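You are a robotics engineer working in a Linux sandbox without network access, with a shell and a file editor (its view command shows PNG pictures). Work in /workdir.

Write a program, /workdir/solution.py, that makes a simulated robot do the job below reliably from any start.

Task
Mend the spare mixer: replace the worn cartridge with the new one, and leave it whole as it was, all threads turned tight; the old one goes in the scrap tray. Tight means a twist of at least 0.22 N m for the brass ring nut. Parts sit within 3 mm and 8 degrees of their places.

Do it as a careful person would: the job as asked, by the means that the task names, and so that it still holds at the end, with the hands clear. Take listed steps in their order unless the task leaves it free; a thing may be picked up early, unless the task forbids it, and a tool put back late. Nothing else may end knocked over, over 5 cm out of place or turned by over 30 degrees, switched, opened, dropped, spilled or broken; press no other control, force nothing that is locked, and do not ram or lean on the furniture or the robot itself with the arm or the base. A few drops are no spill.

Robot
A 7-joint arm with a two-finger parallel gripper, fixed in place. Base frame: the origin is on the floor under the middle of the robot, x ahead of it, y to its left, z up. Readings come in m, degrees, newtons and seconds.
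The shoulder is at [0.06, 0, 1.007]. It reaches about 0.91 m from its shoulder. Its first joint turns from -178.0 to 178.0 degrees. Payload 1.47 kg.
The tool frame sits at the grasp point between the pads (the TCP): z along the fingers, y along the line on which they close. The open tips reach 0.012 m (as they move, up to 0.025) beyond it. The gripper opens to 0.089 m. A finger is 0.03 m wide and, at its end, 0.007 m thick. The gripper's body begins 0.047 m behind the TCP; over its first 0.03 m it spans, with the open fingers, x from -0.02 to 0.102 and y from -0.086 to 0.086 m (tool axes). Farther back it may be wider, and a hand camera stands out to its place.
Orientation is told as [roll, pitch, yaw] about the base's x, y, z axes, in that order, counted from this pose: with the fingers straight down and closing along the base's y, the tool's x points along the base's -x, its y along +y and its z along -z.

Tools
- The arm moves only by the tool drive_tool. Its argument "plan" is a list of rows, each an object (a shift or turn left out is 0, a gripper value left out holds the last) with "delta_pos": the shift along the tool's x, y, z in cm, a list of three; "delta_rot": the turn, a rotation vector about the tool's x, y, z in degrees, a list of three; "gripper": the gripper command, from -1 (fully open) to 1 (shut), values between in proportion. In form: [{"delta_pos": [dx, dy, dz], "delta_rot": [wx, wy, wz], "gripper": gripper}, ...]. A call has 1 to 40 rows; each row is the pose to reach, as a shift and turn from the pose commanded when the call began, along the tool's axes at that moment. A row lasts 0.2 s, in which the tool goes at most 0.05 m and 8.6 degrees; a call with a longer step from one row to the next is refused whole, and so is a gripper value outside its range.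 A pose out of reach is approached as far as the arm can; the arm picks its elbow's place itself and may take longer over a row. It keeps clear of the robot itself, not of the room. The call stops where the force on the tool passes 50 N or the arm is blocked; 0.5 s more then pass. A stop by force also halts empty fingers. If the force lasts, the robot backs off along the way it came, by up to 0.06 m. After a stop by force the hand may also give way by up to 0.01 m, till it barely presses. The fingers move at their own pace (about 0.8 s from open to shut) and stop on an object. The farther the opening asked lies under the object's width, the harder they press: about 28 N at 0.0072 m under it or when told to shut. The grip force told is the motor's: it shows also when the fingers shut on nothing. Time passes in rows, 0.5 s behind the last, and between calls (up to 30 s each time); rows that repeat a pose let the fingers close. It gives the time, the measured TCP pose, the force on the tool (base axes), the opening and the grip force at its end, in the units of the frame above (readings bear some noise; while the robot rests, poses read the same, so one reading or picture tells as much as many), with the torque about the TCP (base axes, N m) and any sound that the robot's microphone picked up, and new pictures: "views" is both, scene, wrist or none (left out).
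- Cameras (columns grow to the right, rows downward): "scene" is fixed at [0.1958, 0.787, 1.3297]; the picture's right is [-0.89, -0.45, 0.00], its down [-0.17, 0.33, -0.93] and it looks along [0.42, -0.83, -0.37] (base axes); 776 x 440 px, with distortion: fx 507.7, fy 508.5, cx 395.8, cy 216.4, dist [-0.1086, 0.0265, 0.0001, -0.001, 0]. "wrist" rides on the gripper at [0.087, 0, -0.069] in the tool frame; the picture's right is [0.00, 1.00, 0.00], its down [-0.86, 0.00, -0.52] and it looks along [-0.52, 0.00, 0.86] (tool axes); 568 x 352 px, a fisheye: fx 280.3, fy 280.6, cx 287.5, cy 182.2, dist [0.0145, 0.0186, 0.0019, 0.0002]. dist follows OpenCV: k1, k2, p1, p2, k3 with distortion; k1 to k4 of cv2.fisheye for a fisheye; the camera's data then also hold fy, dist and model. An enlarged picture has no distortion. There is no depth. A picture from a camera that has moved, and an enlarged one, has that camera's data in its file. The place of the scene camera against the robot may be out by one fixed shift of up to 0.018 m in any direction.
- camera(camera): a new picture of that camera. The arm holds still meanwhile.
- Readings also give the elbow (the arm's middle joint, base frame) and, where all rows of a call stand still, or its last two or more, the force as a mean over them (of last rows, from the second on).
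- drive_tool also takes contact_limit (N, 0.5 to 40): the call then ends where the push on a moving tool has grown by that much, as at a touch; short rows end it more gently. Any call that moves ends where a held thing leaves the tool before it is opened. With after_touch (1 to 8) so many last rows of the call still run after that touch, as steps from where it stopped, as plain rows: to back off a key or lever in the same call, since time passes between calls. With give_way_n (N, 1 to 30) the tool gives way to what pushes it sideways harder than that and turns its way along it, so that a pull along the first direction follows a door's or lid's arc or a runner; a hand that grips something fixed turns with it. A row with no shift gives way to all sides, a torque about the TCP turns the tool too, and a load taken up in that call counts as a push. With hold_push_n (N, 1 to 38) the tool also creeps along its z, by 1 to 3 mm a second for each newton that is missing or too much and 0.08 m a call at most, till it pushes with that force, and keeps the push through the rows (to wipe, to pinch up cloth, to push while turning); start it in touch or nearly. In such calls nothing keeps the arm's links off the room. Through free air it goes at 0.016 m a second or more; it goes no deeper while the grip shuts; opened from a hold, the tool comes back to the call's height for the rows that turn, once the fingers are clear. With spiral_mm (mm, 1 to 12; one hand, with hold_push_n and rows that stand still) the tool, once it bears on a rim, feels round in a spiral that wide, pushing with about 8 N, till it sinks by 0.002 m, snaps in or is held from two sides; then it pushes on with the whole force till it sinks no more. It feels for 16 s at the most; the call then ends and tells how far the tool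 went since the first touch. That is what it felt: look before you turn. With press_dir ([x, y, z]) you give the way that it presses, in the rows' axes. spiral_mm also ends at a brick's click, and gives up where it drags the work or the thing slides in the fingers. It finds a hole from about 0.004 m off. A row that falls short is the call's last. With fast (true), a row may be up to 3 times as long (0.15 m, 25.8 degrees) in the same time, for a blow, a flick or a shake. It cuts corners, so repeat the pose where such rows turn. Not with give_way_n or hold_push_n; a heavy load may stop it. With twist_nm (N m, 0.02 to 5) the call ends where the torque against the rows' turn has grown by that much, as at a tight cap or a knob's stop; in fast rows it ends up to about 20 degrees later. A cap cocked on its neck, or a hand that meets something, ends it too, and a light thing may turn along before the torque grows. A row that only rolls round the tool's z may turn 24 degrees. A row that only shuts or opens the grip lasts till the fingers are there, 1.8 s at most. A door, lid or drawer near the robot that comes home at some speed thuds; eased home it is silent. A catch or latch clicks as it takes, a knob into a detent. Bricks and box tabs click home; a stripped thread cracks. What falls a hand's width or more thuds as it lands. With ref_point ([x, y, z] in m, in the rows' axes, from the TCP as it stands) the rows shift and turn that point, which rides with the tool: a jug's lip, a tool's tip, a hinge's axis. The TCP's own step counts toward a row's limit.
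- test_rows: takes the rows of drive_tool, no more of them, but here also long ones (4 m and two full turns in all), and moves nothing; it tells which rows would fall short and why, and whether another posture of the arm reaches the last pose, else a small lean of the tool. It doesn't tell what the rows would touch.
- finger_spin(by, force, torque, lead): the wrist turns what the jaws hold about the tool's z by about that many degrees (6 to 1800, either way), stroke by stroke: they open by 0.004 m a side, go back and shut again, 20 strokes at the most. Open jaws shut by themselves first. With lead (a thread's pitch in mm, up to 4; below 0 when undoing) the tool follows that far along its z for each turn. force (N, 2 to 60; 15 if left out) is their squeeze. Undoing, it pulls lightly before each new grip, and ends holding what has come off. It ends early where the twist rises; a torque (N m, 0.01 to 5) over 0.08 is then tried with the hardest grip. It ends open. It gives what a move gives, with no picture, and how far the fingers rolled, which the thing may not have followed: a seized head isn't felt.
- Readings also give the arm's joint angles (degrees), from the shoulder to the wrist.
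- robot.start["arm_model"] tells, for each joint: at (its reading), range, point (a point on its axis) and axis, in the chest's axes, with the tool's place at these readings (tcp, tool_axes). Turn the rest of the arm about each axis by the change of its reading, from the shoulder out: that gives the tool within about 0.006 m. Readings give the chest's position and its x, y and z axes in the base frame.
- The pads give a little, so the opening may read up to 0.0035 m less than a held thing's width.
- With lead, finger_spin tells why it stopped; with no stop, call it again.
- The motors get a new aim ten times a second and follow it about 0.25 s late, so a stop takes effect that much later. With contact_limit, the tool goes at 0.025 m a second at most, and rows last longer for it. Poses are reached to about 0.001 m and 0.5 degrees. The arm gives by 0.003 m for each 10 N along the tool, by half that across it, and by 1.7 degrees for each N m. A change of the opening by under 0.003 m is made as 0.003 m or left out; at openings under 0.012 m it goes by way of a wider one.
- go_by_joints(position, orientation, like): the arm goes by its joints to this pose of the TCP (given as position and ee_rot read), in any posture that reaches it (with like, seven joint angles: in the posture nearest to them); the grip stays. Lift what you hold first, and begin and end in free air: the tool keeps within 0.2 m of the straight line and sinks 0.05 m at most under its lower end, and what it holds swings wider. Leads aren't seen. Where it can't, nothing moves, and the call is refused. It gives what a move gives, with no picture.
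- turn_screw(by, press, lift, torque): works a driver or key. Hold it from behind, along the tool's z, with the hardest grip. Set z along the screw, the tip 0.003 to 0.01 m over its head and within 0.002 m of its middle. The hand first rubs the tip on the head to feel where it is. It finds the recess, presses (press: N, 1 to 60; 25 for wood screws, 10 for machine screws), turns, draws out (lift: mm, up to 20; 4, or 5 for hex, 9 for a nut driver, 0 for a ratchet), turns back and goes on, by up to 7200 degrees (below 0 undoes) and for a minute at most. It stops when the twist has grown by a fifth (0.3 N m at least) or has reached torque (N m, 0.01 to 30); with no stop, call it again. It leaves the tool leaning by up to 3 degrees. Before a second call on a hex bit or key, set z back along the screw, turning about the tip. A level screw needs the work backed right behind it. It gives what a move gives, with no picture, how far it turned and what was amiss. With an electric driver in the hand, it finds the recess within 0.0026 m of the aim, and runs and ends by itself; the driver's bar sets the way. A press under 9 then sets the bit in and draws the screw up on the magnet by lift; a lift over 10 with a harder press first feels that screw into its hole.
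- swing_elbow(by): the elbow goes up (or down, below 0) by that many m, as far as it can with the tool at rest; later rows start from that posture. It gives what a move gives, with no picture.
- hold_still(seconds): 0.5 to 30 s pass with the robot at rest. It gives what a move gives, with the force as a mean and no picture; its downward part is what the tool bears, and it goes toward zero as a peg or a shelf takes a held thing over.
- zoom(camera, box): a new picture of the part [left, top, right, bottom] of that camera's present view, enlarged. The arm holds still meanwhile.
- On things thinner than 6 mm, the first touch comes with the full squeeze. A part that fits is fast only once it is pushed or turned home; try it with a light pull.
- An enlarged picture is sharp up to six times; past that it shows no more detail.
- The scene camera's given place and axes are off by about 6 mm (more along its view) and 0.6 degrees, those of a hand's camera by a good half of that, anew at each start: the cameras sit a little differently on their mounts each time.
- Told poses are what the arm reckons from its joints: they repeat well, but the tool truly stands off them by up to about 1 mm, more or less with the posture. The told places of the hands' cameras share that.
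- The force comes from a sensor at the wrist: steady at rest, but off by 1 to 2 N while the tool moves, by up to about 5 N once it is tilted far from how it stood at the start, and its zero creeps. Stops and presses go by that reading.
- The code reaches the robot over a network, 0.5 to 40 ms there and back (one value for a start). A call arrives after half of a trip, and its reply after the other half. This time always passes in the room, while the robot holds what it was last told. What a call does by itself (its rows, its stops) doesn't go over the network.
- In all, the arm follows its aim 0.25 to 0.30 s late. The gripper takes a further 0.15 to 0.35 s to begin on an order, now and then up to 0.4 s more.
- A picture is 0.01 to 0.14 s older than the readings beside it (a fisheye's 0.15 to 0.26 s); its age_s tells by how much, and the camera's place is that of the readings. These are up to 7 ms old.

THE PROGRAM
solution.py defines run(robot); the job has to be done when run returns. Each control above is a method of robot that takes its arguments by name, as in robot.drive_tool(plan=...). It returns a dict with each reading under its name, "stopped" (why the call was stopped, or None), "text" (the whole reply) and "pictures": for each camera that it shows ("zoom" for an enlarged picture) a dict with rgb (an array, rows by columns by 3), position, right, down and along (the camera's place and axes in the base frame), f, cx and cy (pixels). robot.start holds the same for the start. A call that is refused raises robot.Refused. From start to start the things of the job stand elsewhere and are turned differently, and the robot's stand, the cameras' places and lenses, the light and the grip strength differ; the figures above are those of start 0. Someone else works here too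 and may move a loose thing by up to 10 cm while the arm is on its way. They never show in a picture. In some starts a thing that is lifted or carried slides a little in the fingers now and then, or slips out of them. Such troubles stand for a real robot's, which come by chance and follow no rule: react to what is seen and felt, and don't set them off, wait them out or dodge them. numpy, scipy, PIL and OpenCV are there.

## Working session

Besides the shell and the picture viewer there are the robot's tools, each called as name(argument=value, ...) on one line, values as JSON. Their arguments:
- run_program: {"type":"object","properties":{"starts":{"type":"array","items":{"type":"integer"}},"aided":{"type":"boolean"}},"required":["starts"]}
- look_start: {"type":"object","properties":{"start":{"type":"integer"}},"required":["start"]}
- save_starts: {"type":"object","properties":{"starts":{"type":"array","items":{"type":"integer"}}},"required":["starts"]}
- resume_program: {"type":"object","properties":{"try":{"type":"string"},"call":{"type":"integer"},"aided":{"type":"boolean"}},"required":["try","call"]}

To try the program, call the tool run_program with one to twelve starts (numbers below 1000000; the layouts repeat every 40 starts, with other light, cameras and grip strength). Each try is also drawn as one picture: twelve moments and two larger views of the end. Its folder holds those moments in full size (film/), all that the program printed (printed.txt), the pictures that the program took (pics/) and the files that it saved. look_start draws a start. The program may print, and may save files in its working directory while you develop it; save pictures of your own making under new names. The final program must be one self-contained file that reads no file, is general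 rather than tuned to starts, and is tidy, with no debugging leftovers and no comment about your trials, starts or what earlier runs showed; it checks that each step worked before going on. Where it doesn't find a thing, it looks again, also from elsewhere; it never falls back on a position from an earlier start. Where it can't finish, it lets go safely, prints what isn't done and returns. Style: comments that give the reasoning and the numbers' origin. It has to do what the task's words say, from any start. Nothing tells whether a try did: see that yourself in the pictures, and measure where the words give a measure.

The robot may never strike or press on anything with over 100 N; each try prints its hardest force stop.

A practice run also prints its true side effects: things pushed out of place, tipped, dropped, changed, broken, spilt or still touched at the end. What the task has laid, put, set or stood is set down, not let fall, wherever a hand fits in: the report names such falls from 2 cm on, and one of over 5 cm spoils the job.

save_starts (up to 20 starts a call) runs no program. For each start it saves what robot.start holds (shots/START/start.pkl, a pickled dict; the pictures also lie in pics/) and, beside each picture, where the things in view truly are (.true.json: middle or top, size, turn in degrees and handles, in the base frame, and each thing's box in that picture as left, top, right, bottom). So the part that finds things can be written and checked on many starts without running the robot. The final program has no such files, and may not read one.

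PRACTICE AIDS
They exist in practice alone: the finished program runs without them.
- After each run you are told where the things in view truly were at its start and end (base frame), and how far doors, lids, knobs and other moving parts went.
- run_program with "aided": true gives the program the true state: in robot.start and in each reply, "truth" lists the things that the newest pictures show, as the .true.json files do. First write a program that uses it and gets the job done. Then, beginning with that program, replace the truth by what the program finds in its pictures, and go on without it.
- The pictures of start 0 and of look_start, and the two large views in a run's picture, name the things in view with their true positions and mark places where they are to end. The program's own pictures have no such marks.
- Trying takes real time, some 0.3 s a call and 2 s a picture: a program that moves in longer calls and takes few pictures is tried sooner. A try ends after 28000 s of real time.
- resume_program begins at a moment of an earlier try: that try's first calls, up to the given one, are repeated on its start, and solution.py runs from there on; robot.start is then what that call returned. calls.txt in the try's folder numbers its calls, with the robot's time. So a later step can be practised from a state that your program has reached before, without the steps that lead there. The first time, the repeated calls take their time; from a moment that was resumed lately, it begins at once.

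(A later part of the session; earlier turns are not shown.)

View /workdir/tmp/m_wrist2.jpg

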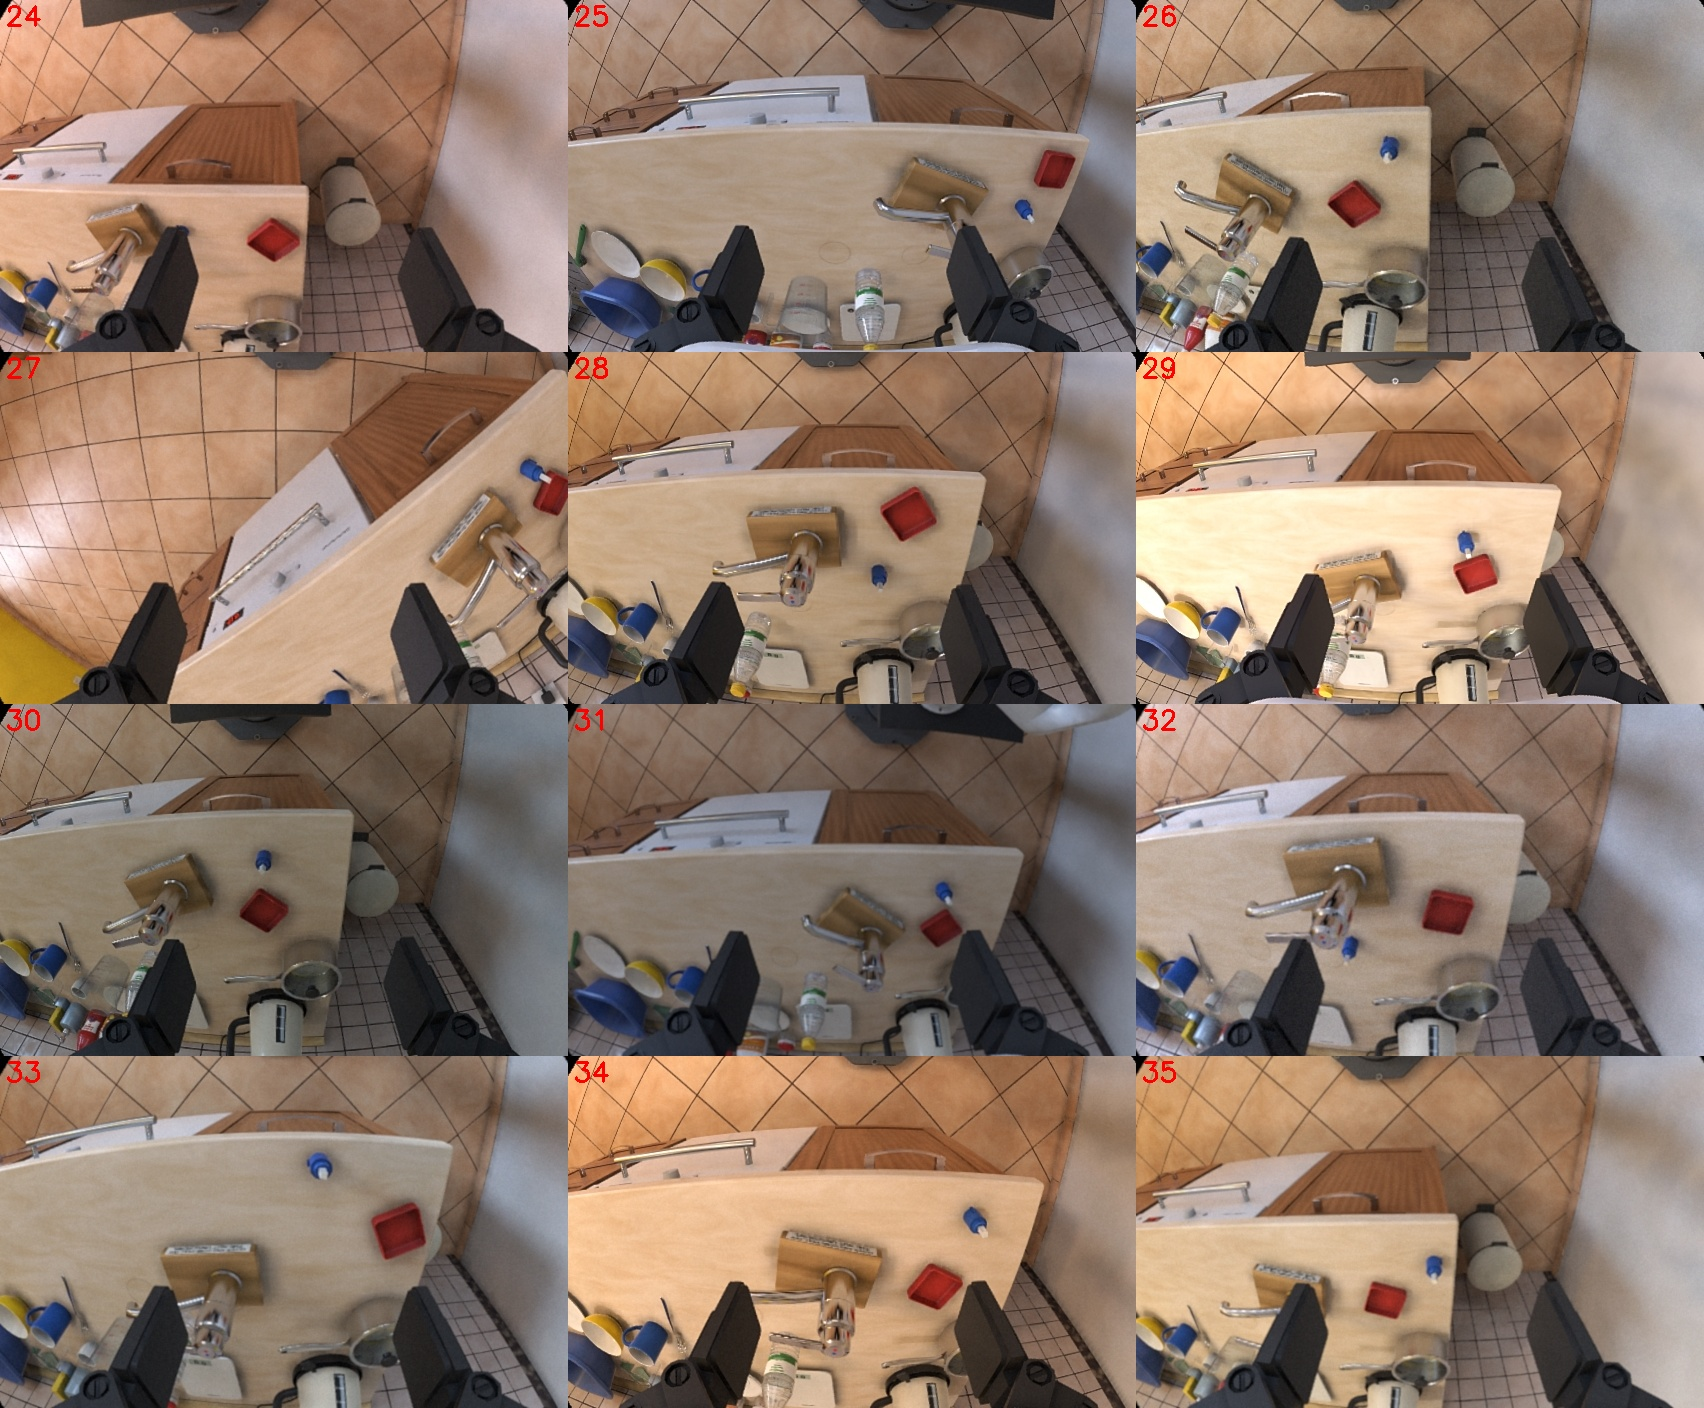

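```bash
cd /workdir; cat > solution.py <<'E'
import numpy as np, pickle
from scipy.spatial.transform import Rotation as Rot
R0=np.diag([-1.,1,-1])
def rot(e): return Rot.from_euler('xyz',e,degrees=True).as_matrix()@R0
def down(yaw,pitch=0): return rot([0,pitch,yaw])
class A:
    def __init__(s,robot):
        s.r=robot; s.last=robot.start
        s.p=np.array(s.last['position']); s.R=rot(s.last['ee_rot'])
    def move(s,p,R=None,grip=None,step=0.04,**kw):
        R=s.R if R is None else R
        d=s.R.T@(np.array(p)-s.p); w=Rot.from_matrix(s.R.T@R).as_rotvec(degrees=True)
        n=int(max(1,np.ceil(np.linalg.norm(d)/step),np.ceil(np.linalg.norm(w)/8)))
        rows=[dict(delta_pos=list(d*100*(i+1)/n),delta_rot=list(w*(i+1)/n)) for i in range(n)]
        if grip is not None:
            for r in rows: r['gripper']=grip
        s.last=s.r.drive_tool(plan=rows,**kw)
        s.p=np.array(p,float); s.R=R
        print(s.last['text'])
        return s.last
def run(robot):
    a=A(robot)
    print(robot.start['truth'])
    T={t['name']:t for t in robot.start['truth']} if isinstance(robot.start['truth'],list) else None
    d=np.array(T['chrome dome']['centre']); c=np.array(T['new cartridge']['centre'])
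    r=a.move([d[0]-0.02,d[1],1.13],down(0),views='both')
    print(r['truth'])
    z=robot.zoom(camera='wrist',box=[184,60,384,260])
    print({k:v for k,v in z['pictures']['zoom'].items() if k!='rgb'}, z['pictures']['zoom']['rgb'].shape)
    r=a.move([d[0],d[1],1.075],down(0),views='wrist')
    z=robot.zoom(camera='wrist',box=[184,130,384,330])
    b=T['spare mixer']['box']
    z=robot.zoom(camera='scene',box=[290,170,440,300])
    z=robot.zoom(camera='scene',box=[315,295,385,355])
    r=a.move([d[0],d[1],1.13],down(0))
    r=a.move([c[0],c[1],1.13],down(0))
    r=a.move([c[0],c[1],0.96],down(0),views='wrist')
    z=robot.zoom(camera='wrist',box=[214,110,354,250])
    r=a.move([c[0],c[1],0.96],down(90),views='wrist')
    z=robot.zoom(camera='wrist',box=[214,110,354,250])
    r=a.move([c[0],c[1],0.96],down(-90),views='wrist')
    z=robot.zoom(camera='wrist',box=[214,110,354,250])
E
```

```text
(no output)
```

run_program(starts=[0], aided=true)

```text
start 0: the program crashed; ended at 5 s after 4 calls; force stops 0; side effects: none; picture: runs/004_start0/film.png
truly, at the start (base frame, m): spare mixer middle [0.628, 0.064, 0.928], turned -145.0 degrees; new cartridge middle [0.543, 0.258, 0.897], turned 66.0 degrees; chrome dome middle [0.672, 0.095, 0.994], turned -145.0 degrees; mixer lever middle [0.644, 0.076, 1.032], turned -145.0 degrees; mixer scrap top [0.639, 0.318, 0.869], turned -32.0 degrees
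truly, at the end (base frame, m): spare mixer middle [0.628, 0.064, 0.928], turned -145.0 degrees; new cartridge middle [0.543, 0.258, 0.897], turned 66.0 degrees; chrome dome middle [0.672, 0.095, 0.994], turned -145.0 degrees; mixer lever middle [0.644, 0.076, 1.032], turned -145.0 degrees; mixer scrap top [0.639, 0.318, 0.869], turned -32.0 degrees; scrap tray middle [0.639, 0.318, 0.876], turned -32.0 degrees; water bottle middle [0.88, -0.09, 0.971], turned -90.0 degrees; milk pan lid middle [0.87, 0.326, 0.957], turned -90.0 degrees; milk pan middle [0.87, 0.26, 0.904], turned -90.0 degrees; kettle switch middle [0.978, 0.182, 0.903], turned to 0.0 degrees (shut 0.0, open 14.0); kettle lid middle [1.076, 0.234, 1.08], turned to -0.0 degrees (shut 0.0, open 82.0); kettle middle [1.075, 0.206, 0.979], turned -90.0 degrees
truly, parts that move: kettle switch turns from 0 (shut) to 14 (open) degrees: 0 at the start, 0 to 0 on the way, 0 at the end; kettle lid turns from 0 (shut) to 82 (open) degrees: -0 at the start, -0 to -0 on the way, -0 at the end
tilt': 0, 'foot_top_z': [0.97, 1.017]}, {'name': 'mixer lever', 'centre': [0.644, 0.076, 1.032], 'size': [0.109, 0.042, 0.026], 'yaw': -145.0, 'tilt': 0, 'foot_top_z': [1.019, 1.045]}, {'name': 'mixer scrap', 'top': [0.639, 0.318, 0.869], 'size': [0.074, 0.074], 'yaw': -32.0}, {'name': 'water bottle cap', 'centre': [0.88, -0.09, 1.075], 'size': [0.032, 0.032, 0.013], 'yaw': -90.0, 'tilt': 0, 'foot_top_z': [1.068, 1.081]}, {'name': 'scrap tray', 'centre': [0.639, 0.318, 0.876], 'size': [0.08, 0.08, 0.022], 'yaw': -32.0, 'tilt': 0, 'foot_top_z': [0.865, 0.887]}, {'name': 'water bottle', 'centre': [0.88, -0.09, 0.971], 'size': [0.064, 0.064, 0.213], 'yaw': -90.0, 'tilt': 0, 'foot_top_z': [0.865, 1.078]}, {'name': 'milk pan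 lid', 'centre': [0.87, 0.326, 0.957], 'size': [0.144, 0.144, 0.047], 'yaw': -90.0, 'tilt': 0, 'foot_top_z': [0.934, 0.981], 'handles': [[0.87, 0.326, 0.976]]}, {'name': 'milk pan', 'centre': [0.87, 0.26, 0.904], 'size': [0.276, 0.142, 0.078], 'yaw': -90.0, 'tilt': 0, 'foot_top_z': [0.865, 0.943], 'handles': [[0.87, 0.172, 0.933]]}, {'name': 'kettle switch', 'centre': [0.978, 0.182, 0.903], 'handles': [[0.974, 0.18, 0.907]], 'moves': 'turns', 'axis': [0.5, -0.87, 0.0], 'pivot': [1.012, 0.202, 0.903], 'now': 0.0, 'shut_open': [0.0, 14.0]}, {'name': 'kettle lid', 'centre': [1.076, 0.234, 1.08], 'handles': [[1.075, 0.251, 1.103]], 'moves': 'turns', 'axis': [1.0, 0.0, 0.0], 'pivot': [1.075, 0.176, 1.08], 'now': -0.0, 'shut_open': [0.0, 82.0]}]
{'position': array([0.5644, 0.0952, 1.201 ]), 'right': array([ 8.0e-04,  1.0e+00, -1.7e-03]), 'down': array([8.550e-01, 2.000e-04, 5.188e-01]), 'along': array([ 0.5188, -0.0018, -0.855 ]), 'f': 715.5, 'cx': 294.8, 'cy': 351.3, 'age_s': 0.213} (568, 568, 3)
clock: 4.6
position: [0.672, 0.0956, 1.0758]
ee_rot: [0.0, 0.0, -0.1]
force: [0.0, 0.2, -0.2]
torque: [-0.03, 0.0, 0.0]
opening: 0.0889
grasp_force: 0.3
joint angles: [19.5, 35.1, -20.0, 51.7, 11.3, 94.8, -176.0]
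elbow: [0.263, 0.0529, 1.218]
joints allow a turn about the tool's z of: [360.0, 0.0]
chest position: [0.0, 0.0, 1.0069]
chest axes: [[1.0, 0.0, 0.0], [0.0, 1.0, 0.0], [0.0, 0.0, 1.0]]
Traceback (most recent call last):
  File "solution.py", line 32, in run
    b=T['spare mixer']['box']
      ~~~~~~~~~~~~~~~~^^^^^^^
KeyError: 'box'
```

```bash
cd /workdir; sed -i "/T\['spare mixer'\]\['box'\]/d; /print(r\['truth'\])/d; /print(robot.start\['truth'\])/d; s/        print(s.last\['text'\])/        print(s.last['position'],s.last['ee_rot'],s.last['joint angles'])/" solution.py; ls runs/004_start0 runs/004_start0/*; cat runs/004_start0/calls.txt
```

```text
runs/004_start0/calls.txt
runs/004_start0/film.png
runs/004_start0/printed.txt
runs/004_start0/solution.py

runs/004_start0:
calls.txt
film
film.png
pics
printed.txt
solution.py

runs/004_start0/film:
00_0s.png
01_0s.png
02_0s.png
03_4s.png
04_4s.png
05_4s.png
06_4s.png
07_4s.png
08_4s.png
09_5s.png
10_5s.png
11_5s.png

runs/004_start0/pics:
000_scene.json
000_scene.png
000_wrist.json
000_wrist.png
001_scene.json
001_scene.png
001_wrist.json
001_wrist.png
002_zoom.json
002_zoom.png
003_wrist.json
003_wrist.png
004_zoom.json
004_zoom.png
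1 3.5 s drive_tool
2 3.5 s zoom
3 4.6 s drive_tool
4 4.7 s zoom
```

run_program(starts=[0], aided=true)

```text
start 0: the program ran to its end; ended at 18 s after 14 calls; force stops 0; side effects: none; picture: runs/005_start0/film.png
truly, at the start (base frame, m): spare mixer middle [0.628, 0.064, 0.928], turned -145.0 degrees; new cartridge middle [0.543, 0.258, 0.897], turned 66.0 degrees; chrome dome middle [0.672, 0.095, 0.994], turned -145.0 degrees; mixer lever middle [0.644, 0.076, 1.032], turned -145.0 degrees; mixer scrap top [0.639, 0.318, 0.869], turned -32.0 degrees
truly, at the end (base frame, m): spare mixer middle [0.628, 0.064, 0.928], turned -145.0 degrees; new cartridge middle [0.543, 0.258, 0.897], turned 66.0 degrees; chrome dome middle [0.672, 0.095, 0.994], turned -145.0 degrees; mixer lever middle [0.644, 0.076, 1.032], turned -145.0 degrees; mixer scrap top [0.639, 0.318, 0.869], turned -32.0 degrees; scrap tray middle [0.639, 0.318, 0.876], turned -32.0 degrees; milk pan lid middle [0.87, 0.326, 0.957], turned -90.0 degrees; milk pan middle [0.87, 0.26, 0.904], turned -90.0 degrees; kettle switch middle [0.978, 0.182, 0.903], turned to 0.0 degrees (shut 0.0, open 14.0)
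truly, parts that move: kettle switch turns from 0 (shut) to 14 (open) degrees: 0 at the start, 0 to 0 on the way, 0 at the end; kettle lid turns from 0 (shut) to 82 (open) degrees: -0 at the start, -0 to -0 on the way, -0 at the end
[0.652, 0.0954, 1.1313] [0.0, -0.1, -0.1] [18.0, 36.2, -20.5, 39.9, 12.3, 105.2, -175.4]
{'position': array([0.5644, 0.0952, 1.201 ]), 'right': array([ 8.0e-04,  1.0e+00, -1.7e-03]), 'down': array([8.550e-01, 2.000e-04, 5.188e-01]), 'along': array([ 0.5188, -0.0018, -0.855 ]), 'f': 715.5, 'cx': 294.8, 'cy': 351.3, 'age_s': 0.213} (568, 568, 3)
[0.672, 0.0956, 1.0758] [0.0, 0.0, -0.1] [19.5, 35.1, -20.0, 51.7, 11.3, 94.8, -176.0]
[0.671, 0.0953, 1.1164] [-0.1, -0.1, -0.1] [12.1, 48.4, -16.1, 19.9, 12.9, 112.2, -173.7]
[0.5424, 0.2576, 1.1148] [0.0, 0.0, -0.1] [38.0, 16.2, -12.7, 72.5, 3.5, 91.7, -154.0]
[0.5423, 0.2573, 0.9459] [0.0, -0.1, -0.1] [40.9, 16.0, -14.4, 100.8, 4.3, 63.8, -154.8]
[0.544, 0.2568, 0.9468] [0.0, -0.2, 66.2] [-24.2, 89.1, 116.9, 94.2, -86.9, 116.6, -175.3]
[0.5426, 0.2583, 0.9455] [0.0, 0.1, -113.5] [-25.9, 85.5, 113.4, 94.5, -83.3, 112.8, 4.4]
```

```bash
cd /workdir; ls runs/005_start0/pics/*.png; cat > tmp/grid.py <<'E'
import sys, cv2, numpy as np
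out=sys.argv[1]; cols=int(sys.argv[2]); w=int(sys.argv[3]); fs=sys.argv[4:]
ims=[]
for f in fs:
    im=cv2.imread(f); h=int(im.shape[0]*w/im.shape[1]); im=cv2.resize(im,(w,h),interpolation=cv2.INTER_AREA if w<im.shape[1] else cv2.INTER_CUBIC)
    p=f.split('/'); cv2.putText(im,(p[-3] if len(p)>2 else '')+' '+p[-1][:-4],(3,14),0,0.5,(0,0,255),1); ims.append(im)
rows=[]
for i in range(0,len(ims),cols):
    r=ims[i:i+cols]; H=max(x.shape[0] for x in r)
    r=[np.pad(x,((0,H-x.shape[0]),(0,0),(0,0))) for x in r]
    while len(r)<cols: r.append(r[0]*0)
    rows.append(np.hstack(r))
cv2.imwrite(out,np.vstack(rows))
E
python3 tmp/grid.py tmp/g.jpg 4 480 runs/005_start0/pics/*zoom.png
```

```text
runs/005_start0/pics/000_scene.png
runs/005_start0/pics/000_wrist.png
runs/005_start0/pics/001_scene.png
runs/005_start0/pics/001_wrist.png
runs/005_start0/pics/002_zoom.png
runs/005_start0/pics/003_wrist.png
runs/005_start0/pics/004_zoom.png
runs/005_start0/pics/005_zoom.png
runs/005_start0/pics/006_zoom.png
runs/005_start0/pics/009_wrist.png
runs/005_start0/pics/011_zoom.png
runs/005_start0/pics/012_wrist.png
runs/005_start0/pics/013_zoom.png
runs/005_start0/pics/014_wrist.png
runs/005_start0/pics/016_zoom.png
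```

View /workdir/tmp/g.jpg

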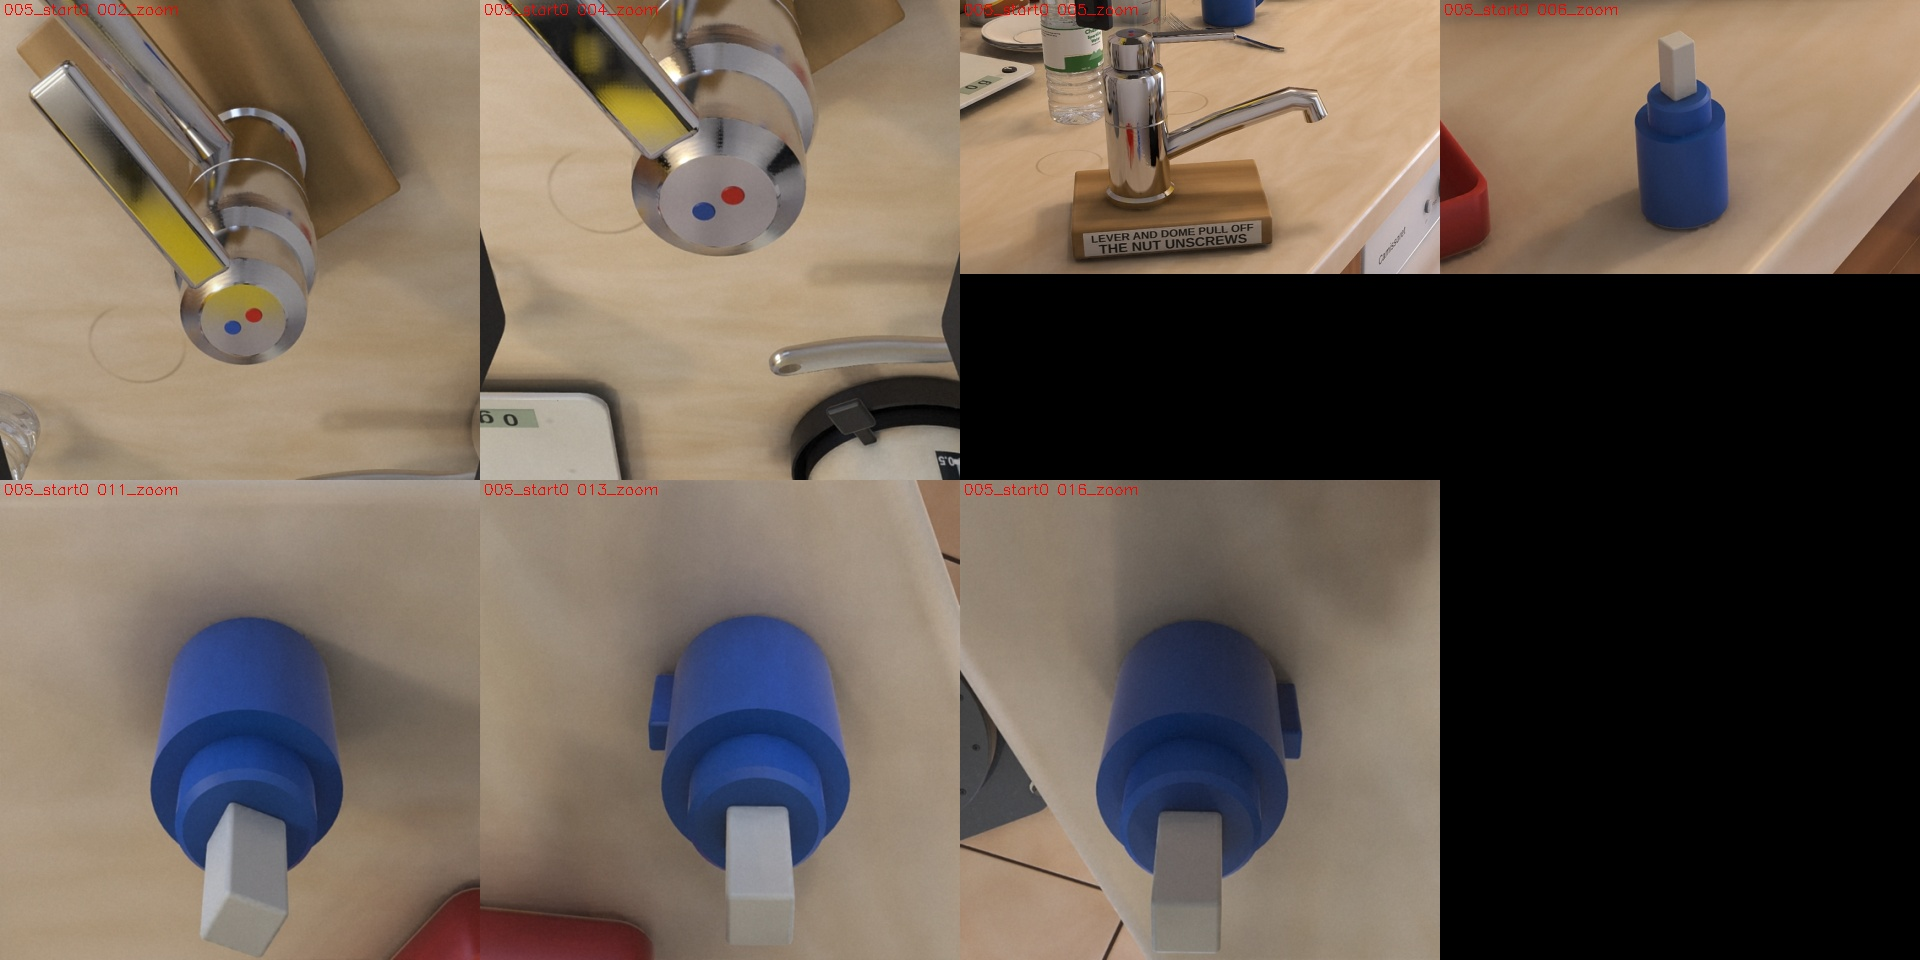

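```bash
cd /workdir; cat > tmp/kin.py <<'E'
import pickle, numpy as np
from scipy.spatial.transform import Rotation as Rot
from scipy.optimize import least_squares
d=pickle.load(open('/workdir/shots/0/start.pkl','rb')); M=d['arm_model']
def fk(q):
    R=np.eye(3); t=np.zeros(3); pts=[]
    for a,p,q0,qi in zip(M['axis'],M['point'],M['at'],q):
        a=np.array(a)/np.linalg.norm(a); p=np.array(p)
        pts.append(R@p+t)
        r=Rot.from_rotvec(a*np.radians(qi-q0)).as_matrix()
        t=t+R@(p-r@p); R=R@r
    return R@np.array(M['tcp'])+t+[0,0,1.007], R@np.array(M['tool_axes']).T, np.array(pts)+[0,0,1.007]
if __name__=='__main__':
    print(fk([0]*7)); print(fk([12.1, 48.4, -16.1, 19.9, 12.9, 112.2, -173.7]))
    for r in [0.58,0.6,0.62,0.63,0.64,0.65,0.66,0.68]:
      for pitch in [0,10,20]:
        best=None
        for z in np.arange(0.9,1.5,0.005):
            def f(x):
                p,R,_=fk([0,x[0],0,x[1],0,x[2],0]); return [p[0]-0.06-r,p[2]-z,R[0,2]-np.sin(np.radians(pitch)),0.1*(R[2,2]+np.cos(np.radians(pitch)))]
            s=least_squares(f,[30,60,90],bounds=([-116,-3,-95],[118,181,178]))
            if s.cost>1e-7: break
            best=(z,s.x)
        print(r,pitch,best)
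E
python3 tmp/kin.py
```

```text
(array([-4.09388745e-02, -8.28559801e-05,  1.88923420e+00]), array([[-1.00000036e+00,  5.84650598e-05,  6.85867787e-05],
       [-5.85595808e-05, -1.00000036e+00, -6.63888428e-05],
       [ 6.83429100e-05, -6.61528711e-05,  1.00000009e+00]]), array([[ 6.00000000e-02,  0.00000000e+00,  1.00700000e+00],
       [ 6.00000000e-02,  0.00000000e+00,  1.00700000e+00],
       [ 5.99854428e-02,  5.00423179e-05,  1.29998404e+00],
       [ 1.12521326e-01,  3.78181320e-05,  1.29995598e+00],
       [ 3.49617072e-02, -3.63353089e-05,  1.64243154e+00],
       [ 3.49617072e-02, -3.63353089e-05,  1.64243154e+00],
       [-4.10041754e-02, -2.79301170e-05,  1.73943419e+00]]))
(array([0.6706109 , 0.0954679 , 1.11711148]), array([[-9.99997472e-01,  1.24487503e-03,  2.05860156e-03],
       [ 1.24379832e-03,  9.99999430e-01, -5.67756829e-04],
       [-2.05906704e-03, -5.65435042e-04, -9.99997810e-01]]), array([[0.06      , 0.        , 1.007     ],
       [0.06      , 0.        , 1.007     ],
       [0.27420409, 0.0459791 , 1.20153067],
       [0.31000556, 0.03874176, 1.16376964],
       [0.59452596, 0.08730106, 1.36375751],
       [0.59452596, 0.08730106, 1.36375751],
       [0.67024744, 0.09550803, 1.26691107]]))
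0.58 0 (np.float64(1.1650000000000003), array([ 35.85407457,  32.55986518, 111.58213071]))
0.58 10 (np.float64(1.2300000000000004), array([ 31.10887568,  30.91000065, 107.97719502]))
0.58 20 (np.float64(1.2900000000000005), array([ 26.65490457,  30.55151125, 102.78965645]))
0.6 0 (np.float64(1.1400000000000001), array([ 39.61124667,  30.8574232 , 109.52740059]))
0.6 10 (np.float64(1.2100000000000004), array([ 35.14098571,  28.08198731, 106.77309833]))
0.6 20 (np.float64(1.2700000000000005), array([27.49189987, 33.6285946 , 98.87557778]))
0.62 0 (np.float64(1.1100000000000003), array([ 42.27278236,  31.83895129, 105.88433683]))
0.62 10 (np.float64(1.1850000000000003), array([ 36.29165487,  31.18635513, 102.51806136]))
0.62 20 (np.float64(1.2500000000000004), array([29.85279534, 33.90242044, 96.24085649]))
0.63 0 (np.float64(1.0950000000000002), array([ 44.60710708,  30.47449214, 104.91447126]))
0.63 10 (np.float64(1.1750000000000003), array([ 41.15360691,  24.5001644 , 104.3423    ]))
0.63 20 (np.float64(1.2400000000000002), array([31.51499507, 33.14840294, 95.33267419]))
0.64 0 (np.float64(1.08), array([ 48.25153917,  26.68240619, 105.06212485]))
0.64 10 (np.float64(1.1600000000000001), array([ 39.95176284,  29.65936818, 100.38494033]))
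0.64 20 (np.float64(1.2300000000000004), array([33.58425617, 31.63868811, 94.77312801]))
0.65 0 (np.float64(1.06), array([ 48.59412426,  29.69958687, 101.70235935]))
0.65 10 (np.float64(1.1450000000000002), array([40.73384111, 31.16048665, 98.10174324]))
0.65 20 (np.float64(1.2200000000000002), array([36.35689288, 28.82342123, 94.81575818]))
0.66 0 (np.float64(1.04), array([50.55955395, 29.72335939, 99.71315714]))
0.66 10 (np.float64(1.1300000000000003), array([42.26498651, 31.28081479, 96.45026982]))
0.66 20 (np.float64(1.2100000000000004), array([40.7887941 , 22.93360652, 96.26649216]))
0.68 0 (np.float64(0.9950000000000001), array([55.77585238, 28.13393   , 96.08628794]))
0.68 10 (np.float64(1.1), array([48.06676351, 26.45109962, 95.47820809]))
0.68 20 (np.float64(1.1800000000000002), array([39.20454126, 31.73719081, 89.05434024]))
```

```bash
cd /workdir; mkdir -p dev; cat > dev/core0.py <<'E'
import numpy as np, pickle
from scipy.spatial.transform import Rotation as Rot
R0=np.diag([-1.,1,-1])
def rot(e): return Rot.from_euler('xyz',e,degrees=True).as_matrix()@R0
def down(yaw,pitch=0): return rot([0,pitch,yaw])
def G(w): return float(np.clip(1-2*w/0.089,-1,1))
class A:
    def __init__(s,robot):
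        s.r=robot; s.last=robot.start; s.T={}
        s.take(s.last)
    def take(s,r,show=None):
        s.last=r
        for t in r.get('truth',[]): s.T[t['name']]=t
        if show: print(show,'t',r['clock'],'p',r['position'],r['ee_rot'],'F',r['force'],'M',r['torque'],'o',r['opening'],r['grasp_force'],'q',r['joint angles'],r['stopped'], [l for l in r['text'].split('\n') if l.split(':')[0] not in ('clock','position','ee_rot','force','torque','opening','grasp_force','joint angles','elbow','chest position','chest axes')])
        return r
    @property
    def p(s): return np.array(s.last['position'])
    @property
    def R(s): return rot(s.last['ee_rot'])
    def move(s,p,R=None,grip=None,step=0.04,show='move',**kw):
        R=s.R if R is None else R
        d=s.R.T@(np.array(p)-s.p); w=Rot.from_matrix(s.R.T@R).as_rotvec(degrees=True)
        n=int(max(1,np.ceil(np.linalg.norm(d)/step),np.ceil(np.linalg.norm(w)/8)))
        rows=[dict(delta_pos=list(d*100*(i+1)/n),delta_rot=list(w*(i+1)/n)) for i in range(n)]
        if grip is not None:
            for r in rows: r['gripper']=G(grip)
        return s.take(s.r.drive_tool(plan=rows,**kw),show)
    def dz(s,dz,step=0.005,show='dz',**kw):
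        n=int(max(1,np.ceil(abs(dz)/step)))
        return s.take(s.r.drive_tool(plan=[dict(delta_pos=[0,0,-dz*100*(i+1)/n]) for i in range(n)],**kw),show)
    def grip(s,w,show='grip',**kw):
        return s.take(s.r.drive_tool(plan=[dict(gripper=G(w))],**kw),show)
    def zoom(s,box,camera='wrist'):
        return s.take(s.r.zoom(camera=camera,box=box))['pictures']['zoom']
    def zoom_at(s,P,half,camera='scene'):
        import cv2
        c=s.take(s.r.camera(camera=camera))['pictures'][camera]
        v=np.array([c['right'],c['down'],c['along']])@(np.array(P)-c['position'])
        K=np.array([[c['f'],0,c['cx']],[0,c['fy'],c['cy']],[0,0,1]])
        if camera=='scene': u=cv2.projectPoints(v[None],np.zeros(3),np.zeros(3),K,c['dist'])[0].ravel()
        else: u=cv2.fisheye.projectPoints(v[None,None],np.zeros(3),np.zeros(3),K,c['dist'])[0].ravel()
        return s.zoom([int(u[0]-half),int(u[1]-half),int(u[0]+half),int(u[1]+half)],camera)
    def truth(s,*names):
        for n,t in s.T.items():
            if any(k in n for k in names or ('mixer','dome','nut','cartr')): print('   ',{k:v for k,v in t.items() if k!='box'})
E
cat > dev/e1.py <<'E'
def run(robot):
    a=A(robot)
    d=np.array(a.T['chrome dome']['centre']); yaw=a.T['chrome dome']['yaw']
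    a.move([0.5,0.1,1.2],down(yaw))
    a.move([d[0],d[1],1.10],down(yaw),grip=0.06)
    a.move([d[0],d[1],1.045],down(yaw))
    a.move([d[0],d[1],1.045],down(yaw))
    a.grip(0,views='wrist')
    a.zoom_at([d[0],d[1],1.03],40)
    for i in range(8): a.dz(0.002)
    a.dz(0.025,views='both'); a.truth()
    a.zoom_at([d[0],d[1],1.03],40)
    P=np.array([0.56,-0.1])
    a.move([*P,1.09],down(yaw))
    a.move([*P,0.91],down(yaw))
    a.dz(-0.03,contact_limit=3,views='both'); a.truth()
    a.grip(0.07)
    a.dz(0.06,step=0.03,views='both'); a.truth()
    a.zoom([184,100,384,300])
    a.move([*P,1.09],down(yaw))
    a.move([d[0],d[1],1.09],down(yaw),views='wrist')
    a.zoom([184,100,384,300])
    a.move([d[0],d[1],1.005],down(yaw),grip=0.07)
    a.move([d[0],d[1],1.005],down(yaw))
    a.grip(0,views='wrist')
    for i in range(8): a.dz(0.002)
    a.dz(0.065,views='both'); a.truth()
    a.zoom_at([d[0],d[1],1.01],40)
    P=np.array([0.66,-0.1])
    a.move([*P,1.09],down(yaw))
    a.move([*P,0.92],down(yaw))
    a.dz(-0.03,contact_limit=3,views='both'); a.truth()
    a.grip(0.08)
    a.dz(0.06,step=0.03,views='both'); a.truth()
    a.zoom([184,100,384,300])
    a.move([*P,1.09],down(yaw))
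    a.move([d[0],d[1],1.06],down(yaw),views='wrist')
    a.zoom([204,100,364,260]); a.truth()
E
cat dev/core0.py dev/e1.py > solution.py
```

```text
(no output)
```

run_program(starts=[0], aided=true)

```text
start 0: the program crashed; ended at 19 s after 18 calls; force stops 0; side effects: mixer lever is still touched; picture: runs/006_start0/film.png
truly, at the start (base frame, m): spare mixer middle [0.628, 0.064, 0.928], turned -145.0 degrees; new cartridge middle [0.543, 0.258, 0.897], turned 66.0 degrees; chrome dome middle [0.672, 0.095, 0.994], turned -145.0 degrees; mixer lever middle [0.644, 0.076, 1.032], turned -145.0 degrees; mixer scrap top [0.639, 0.318, 0.869], turned -32.0 degrees
truly, at the end (base frame, m): spare mixer middle [0.628, 0.064, 0.928], turned -145.0 degrees; new cartridge middle [0.543, 0.258, 0.897], turned 66.0 degrees; brass ring nut middle [0.672, 0.095, 0.993], turned -145.0 degrees; chrome dome middle [0.672, 0.095, 0.994], turned -145.0 degrees; mixer lever middle [0.644, 0.076, 1.073], turned -145.0 degrees; worn cartridge middle [0.671, 0.097, 1.002], turned -145.0 degrees; mixer scrap top [0.639, 0.318, 0.869], turned -32.0 degrees; water bottle cap middle [0.88, -0.09, 1.075], turned -90.0 degrees; water bottle middle [0.88, -0.09, 0.971], turned -90.0 degrees; scrap tray middle [0.639, 0.318, 0.876], turned -32.0 degrees; milk pan lid middle [0.87, 0.326, 0.957], turned -90.0 degrees; milk pan middle [0.87, 0.26, 0.904], turned -90.0 degrees; kettle switch middle [0.978, 0.182, 0.903], turned to 0.0 degrees (shut 0.0, open 14.0); kettle lid middle [1.076, 0.234, 1.08], turned to -0.0 degrees (shut 0.0, open 82.0); kettle middle [1.075, 0.206, 0.979], turned -90.0 degrees
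truly, parts that move: kettle switch turns from 0 (shut) to 14 (open) degrees: 0 at the start, 0 to 0 on the way, 0 at the end; kettle lid turns from 0 (shut) to 82 (open) degrees: -0 at the start, -0 to -0 on the way, -0 at the end; kitchen scale tare button slides from 0 (shut) to 2 (open) mm: -0 at the start, -0 to -0 on the way, -0 at the end
51, 1.0569] [-0.1, -0.2, -145.0] F [-0.3, 0.3, -1.2] M [-0.04, -0.05, -0.01] o 0.0416 27.7 q [18.4, 33.3, -16.6, 57.2, 9.0, 90.8, -30.4] None ["joints allow a turn about the tool's z of: [220.0, -150.0]"]
dz t 16.2 p [0.672, 0.0949, 1.0598] [-0.1, -0.2, -145.0] F [0.0, -0.2, -1.2] M [0.01, -0.01, -0.01] o 0.0416 27.5 q [18.3, 33.5, -16.5, 56.4, 9.0, 91.3, -30.4] None ["joints allow a turn about the tool's z of: [220.0, -150.0]"]
dz t 16.9 p [0.6721, 0.095, 1.061] [-0.1, -0.2, -145.0] F [-0.1, -0.1, -1.6] M [0.03, -0.02, -0.01] o 0.0416 27.4 q [18.2, 33.8, -16.5, 55.8, 9.1, 91.7, -30.4] None ["joints allow a turn about the tool's z of: [220.0, -150.0]"]
dz t 18.5 p [0.6718, 0.0945, 1.0864] [-0.1, -0.2, -145.0] F [-0.1, -0.1, -1.4] M [0.02, -0.01, -0.01] o 0.0416 27.6 q [16.7, 36.4, -16.1, 47.1, 9.5, 97.7, -30.1] None ["joints allow a turn about the tool's z of: [210.0, -150.0]"]
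    {'name': 'spare mixer', 'centre': [0.628, 0.064, 0.928], 'size': [0.228, 0.12, 0.126], 'yaw': -145.0, 'tilt': 0, 'foot_top_z': [0.865, 0.991]}
    {'name': 'new cartridge', 'centre': [0.543, 0.258, 0.897], 'size': [0.03, 0.033, 0.064], 'yaw': 66.0, 'tilt': 0, 'foot_top_z': [0.865, 0.929]}
    {'name': 'chrome dome', 'centre': [0.672, 0.095, 0.994], 'size': [0.053, 0.053, 0.047], 'yaw': -145.0, 'tilt': 0, 'foot_top_z': [0.97, 1.017]}
    {'name': 'mixer lever', 'centre': [0.644, 0.076, 1.072], 'size': [0.109, 0.042, 0.026], 'yaw': -145.0, 'tilt': 0, 'foot_top_z': [1.059, 1.085]}
    {'name': 'mixer scrap', 'top': [0.639, 0.318, 0.869], 'size': [0.074, 0.074], 'yaw': -32.0}
    {'name': 'brass ring nut', 'centre': [0.672, 0.095, 0.993], 'size': [0.045, 0.045, 0.03], 'yaw': -145.0, 'tilt': 0, 'foot_top_z': [0.978, 1.008]}
    {'name': 'worn cartridge', 'centre': [0.671, 0.097, 1.002], 'size': [0.03, 0.033, 0.064], 'yaw': -145.0, 'tilt': 0, 'foot_top_z': [0.97, 1.034]}
Traceback (most recent call last):
  File "solution.py", line 59, in run
    a.move([*P,1.09],down(yaw))
    ~~~~~~^^^^^^^^^^^^^^^^^^^^^
  File "solution.py", line 22, in move
    d=s.R.T@(np.array(p)-s.p); w=Rot.from_matrix(s.R.T@R).as_rotvec(degrees=True)
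      ^^^
  File "solution.py", line 19, in R
    def R(s): return rot(s.last['ee_rot'])
                         ~~~~~~^^^^^^^^^^
KeyError: 'ee_rot'
```

```bash
cd /workdir; sed -i "s/        s.last=r$/        if 'ee_rot' in r: s.last=r/; s/'chest position','chest axes')\]/'chest position','chest axes') and 'joints allow' not in l]/" dev/core0.py; cat dev/core0.py dev/e1.py > solution.py; cut -c1-150 runs/006_start0/printed.txt | head -14
```

```text
move t 4.3 p [0.4999, 0.0999, 1.2006] [-0.1, 0.0, -145.0] F [-0.2, -0.1, 0.0] M [0.01, -0.03, 0.0] o 0.0889 0.1 q [25.4, 0.9, -12.9, 76.8, 0.3, 102.3,
move t 6.7 p [0.6722, 0.0951, 1.1009] [-0.1, -0.1, -145.0] F [0.0, 0.1, -0.3] M [-0.02, 0.0, 0.0] o 0.0601 0.1 q [14.3, 39.2, -13.2, 39.4, 8.5, 102.1,
move t 8.3 p [0.6729, 0.0957, 1.0434] [0.4, 0.2, -145.0] F [0.3, 0.4, -0.4] M [-0.06, 0.04, 0.0] o 0.0601 0.0 q [19.3, 32.1, -16.8, 61.6, 8.6, 87.1, -
move t 9.1 p [0.6721, 0.0954, 1.0456] [-0.2, -0.2, -145.0] F [0.1, -0.5, -0.5] M [0.08, 0.01, 0.0] o 0.0601 0.1 q [18.8, 32.8, -16.7, 60.0, 9.0, 88.7,
grip t 10.9 p [0.6723, 0.0944, 1.0458] [-0.1, -0.2, -145.0] F [-0.3, 0.0, -0.3] M [-0.03, -0.06, 0.0] o 0.0416 27.6 q [18.8, 32.7, -16.7, 60.1, 8.9, 8
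dz t 11.8 p [0.6723, 0.0945, 1.0458] [-0.1, -0.2, -145.0] F [-0.9, -0.1, -4.0] M [-0.02, -0.15, 0.01] o 0.0416 27.3 q [18.9, 32.7, -16.7, 60.1, 8.9, 8
dz t 12.6 p [0.6723, 0.0945, 1.0458] [0.0, -0.2, -145.0] F [-1.2, -0.1, -8.4] M [-0.02, -0.21, 0.01] o 0.0416 27.6 q [18.9, 32.7, -16.7, 60.1, 8.9, 88
dz t 13.3 p [0.6721, 0.0942, 1.0516] [-0.1, -0.2, -145.0] F [-0.2, 0.0, -1.6] M [0.01, -0.05, -0.01] o 0.0416 27.3 q [18.6, 32.9, -16.7, 58.9, 8.9, 89
dz t 14.0 p [0.672, 0.0951, 1.0532] [-0.1, -0.2, -145.0] F [0.0, -0.2, -1.3] M [0.03, 0.0, -0.01] o 0.0416 28.2 q [18.6, 33.0, -16.6, 58.4, 9.0, 89.9,
dz t 14.8 p [0.6719, 0.095, 1.0552] [-0.1, -0.2, -145.0] F [-0.2, 0.1, -1.1] M [-0.02, -0.04, 0.0] o 0.0416 27.7 q [18.5, 33.2, -16.6, 57.7, 9.0, 90.4
dz t 15.5 p [0.672, 0.0951, 1.0569] [-0.1, -0.2, -145.0] F [-0.3, 0.3, -1.2] M [-0.04, -0.05, -0.01] o 0.0416 27.7 q [18.4, 33.3, -16.6, 57.2, 9.0, 90
dz t 16.2 p [0.672, 0.0949, 1.0598] [-0.1, -0.2, -145.0] F [0.0, -0.2, -1.2] M [0.01, -0.01, -0.01] o 0.0416 27.5 q [18.3, 33.5, -16.5, 56.4, 9.0, 91.
dz t 16.9 p [0.6721, 0.095, 1.061] [-0.1, -0.2, -145.0] F [-0.1, -0.1, -1.6] M [0.03, -0.02, -0.01] o 0.0416 27.4 q [18.2, 33.8, -16.5, 55.8, 9.1, 91.
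dz t 18.5 p [0.6718, 0.0945, 1.0864] [-0.1, -0.2, -145.0] F [-0.1, -0.1, -1.4] M [0.02, -0.01, -0.01] o 0.0416 27.6 q [16.7, 36.4, -16.1, 47.1, 9.5, 9
```

run_program(starts=[0], aided=true)

```text
start 0: the program ran to its end; ended at 56 s after 50 calls; force stops 0; side effects: none; picture: runs/007_start0/film.png
truly, at the start (base frame, m): spare mixer middle [0.628, 0.064, 0.928], turned -145.0 degrees; new cartridge middle [0.543, 0.258, 0.897], turned 66.0 degrees; chrome dome middle [0.672, 0.095, 0.994], turned -145.0 degrees; mixer lever middle [0.644, 0.076, 1.032], turned -145.0 degrees; mixer scrap top [0.639, 0.318, 0.869], turned -32.0 degrees
truly, at the end (base frame, m): spare mixer middle [0.628, 0.064, 0.928], turned -145.0 degrees; new cartridge middle [0.543, 0.258, 0.897], turned 66.0 degrees; brass ring nut middle [0.672, 0.095, 0.993], turned -145.0 degrees; chrome dome middle [0.659, -0.1, 0.889], turned -145.0 degrees; mixer lever middle [0.533, -0.118, 0.878], turned -145.0 degrees; worn cartridge middle [0.671, 0.097, 1.002], turned -145.0 degrees; mixer scrap top [0.639, 0.318, 0.869], turned -32.0 degrees; water bottle cap middle [0.88, -0.09, 1.075], turned -90.0 degrees; scrap tray middle [0.639, 0.318, 0.876], turned -32.0 degrees; water bottle middle [0.88, -0.09, 0.971], turned -90.0 degrees; milk pan lid middle [0.87, 0.326, 0.957], turned -90.0 degrees; milk pan middle [0.87, 0.26, 0.904], turned -90.0 degrees; kettle switch middle [0.978, 0.182, 0.903], turned to 0.0 degrees (shut 0.0, open 14.0); kettle lid middle [1.076, 0.234, 1.08], turned to -0.0 degrees (shut 0.0, open 82.0); kettle middle [1.075, 0.206, 0.979], turned -90.0 degrees; kitchen scale tare button middle [1.014, -0.135, 0.884], slid to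 -0.0 (shut 0.0, open 0.002)
truly, parts that move: kettle switch turns from 0 (shut) to 14 (open) degrees: 0 at the start, 0 to 0 on the way, 0 at the end; kettle lid turns from 0 (shut) to 82 (open) degrees: -0 at the start, -0 to -0 on the way, -0 at the end; kitchen scale tare button slides from 0 (shut) to 2 (open) mm: -0 at the start, -0 to -0 on the way, -0 at the end; dishwasher program dial turns from 0 (shut) to 240 (open) degrees: 0 at the start, 0 to 0 on the way, 0 at the end
e: [-0.12, -0.18, -0.26]']
dz t 52.1 p [0.6593, -0.1008, 0.9662] [0.0, -0.3, -145.0] F [0.1, 0.3, -1.4] M [-0.05, 0.02, -0.01] o 0.0803 0.1 q [2.1, 28.4, -15.6, 79.8, 7.5, 73.0, -48.9] None []
    {'name': 'spare mixer', 'centre': [0.628, 0.064, 0.928], 'size': [0.228, 0.12, 0.126], 'yaw': -145.0, 'tilt': 0, 'foot_top_z': [0.865, 0.991]}
    {'name': 'new cartridge', 'centre': [0.543, 0.258, 0.897], 'size': [0.03, 0.033, 0.064], 'yaw': 66.0, 'tilt': 0, 'foot_top_z': [0.865, 0.929]}
    {'name': 'chrome dome', 'centre': [0.659, -0.1, 0.889], 'size': [0.053, 0.053, 0.047], 'yaw': -145.0, 'tilt': 0, 'foot_top_z': [0.865, 0.912]}
    {'name': 'mixer lever', 'centre': [0.533, -0.118, 0.878], 'size': [0.109, 0.042, 0.026], 'yaw': -145.0, 'tilt': 0, 'foot_top_z': [0.865, 0.891]}
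    {'name': 'mixer scrap', 'top': [0.639, 0.318, 0.869], 'size': [0.074, 0.074], 'yaw': -32.0}
    {'name': 'brass ring nut', 'centre': [0.672, 0.095, 0.993], 'size': [0.045, 0.045, 0.03], 'yaw': -145.0, 'tilt': 0, 'foot_top_z': [0.978, 1.008]}
    {'name': 'worn cartridge', 'centre': [0.671, 0.097, 1.002], 'size': [0.03, 0.033, 0.064], 'yaw': -145.0, 'tilt': 0, 'foot_top_z': [0.97, 1.034]}
move t 53.9 p [0.6599, -0.0999, 1.0895] [-0.1, 0.2, -145.0] F [0.1, 0.0, -0.7] M [-0.01, 0.01, -0.01] o 0.0803 0.1 q [-1.2, 31.9, -14.8, 53.8, 8.0, 95.1, -48.1] None []
move t 55.5 p [0.6723, 0.0954, 1.0599] [0.0, 0.0, -145.1] F [-0.1, -0.8, -0.9] M [0.12, -0.01, 0.01] o 0.0803 0.0 q [14.7, 32.9, -10.0, 56.8, 5.4, 90.7, -28.7] None []
    {'name': 'spare mixer', 'centre': [0.628, 0.064, 0.928], 'size': [0.228, 0.12, 0.126], 'yaw': -145.0, 'tilt': 0, 'foot_top_z': [0.865, 0.991]}
    {'name': 'new cartridge', 'centre': [0.543, 0.258, 0.897], 'size': [0.03, 0.033, 0.064], 'yaw': 66.0, 'tilt': 0, 'foot_top_z': [0.865, 0.929]}
    {'name': 'chrome dome', 'centre': [0.659, -0.1, 0.889], 'size': [0.053, 0.053, 0.047], 'yaw': -145.0, 'tilt': 0, 'foot_top_z': [0.865, 0.912]}
    {'name': 'mixer lever', 'centre': [0.533, -0.118, 0.878], 'size': [0.109, 0.042, 0.026], 'yaw': -145.0, 'tilt': 0, 'foot_top_z': [0.865, 0.891]}
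    {'name': 'mixer scrap', 'top': [0.639, 0.318, 0.869], 'size': [0.074, 0.074], 'yaw': -32.0}
    {'name': 'brass ring nut', 'centre': [0.672, 0.095, 0.993], 'size': [0.045, 0.045, 0.03], 'yaw': -145.0, 'tilt': 0, 'foot_top_z': [0.978, 1.008]}
    {'name': 'worn cartridge', 'centre': [0.671, 0.097, 1.002], 'size': [0.03, 0.033, 0.064], 'yaw': -145.0, 'tilt': 0, 'foot_top_z': [0.97, 1.034]}
```

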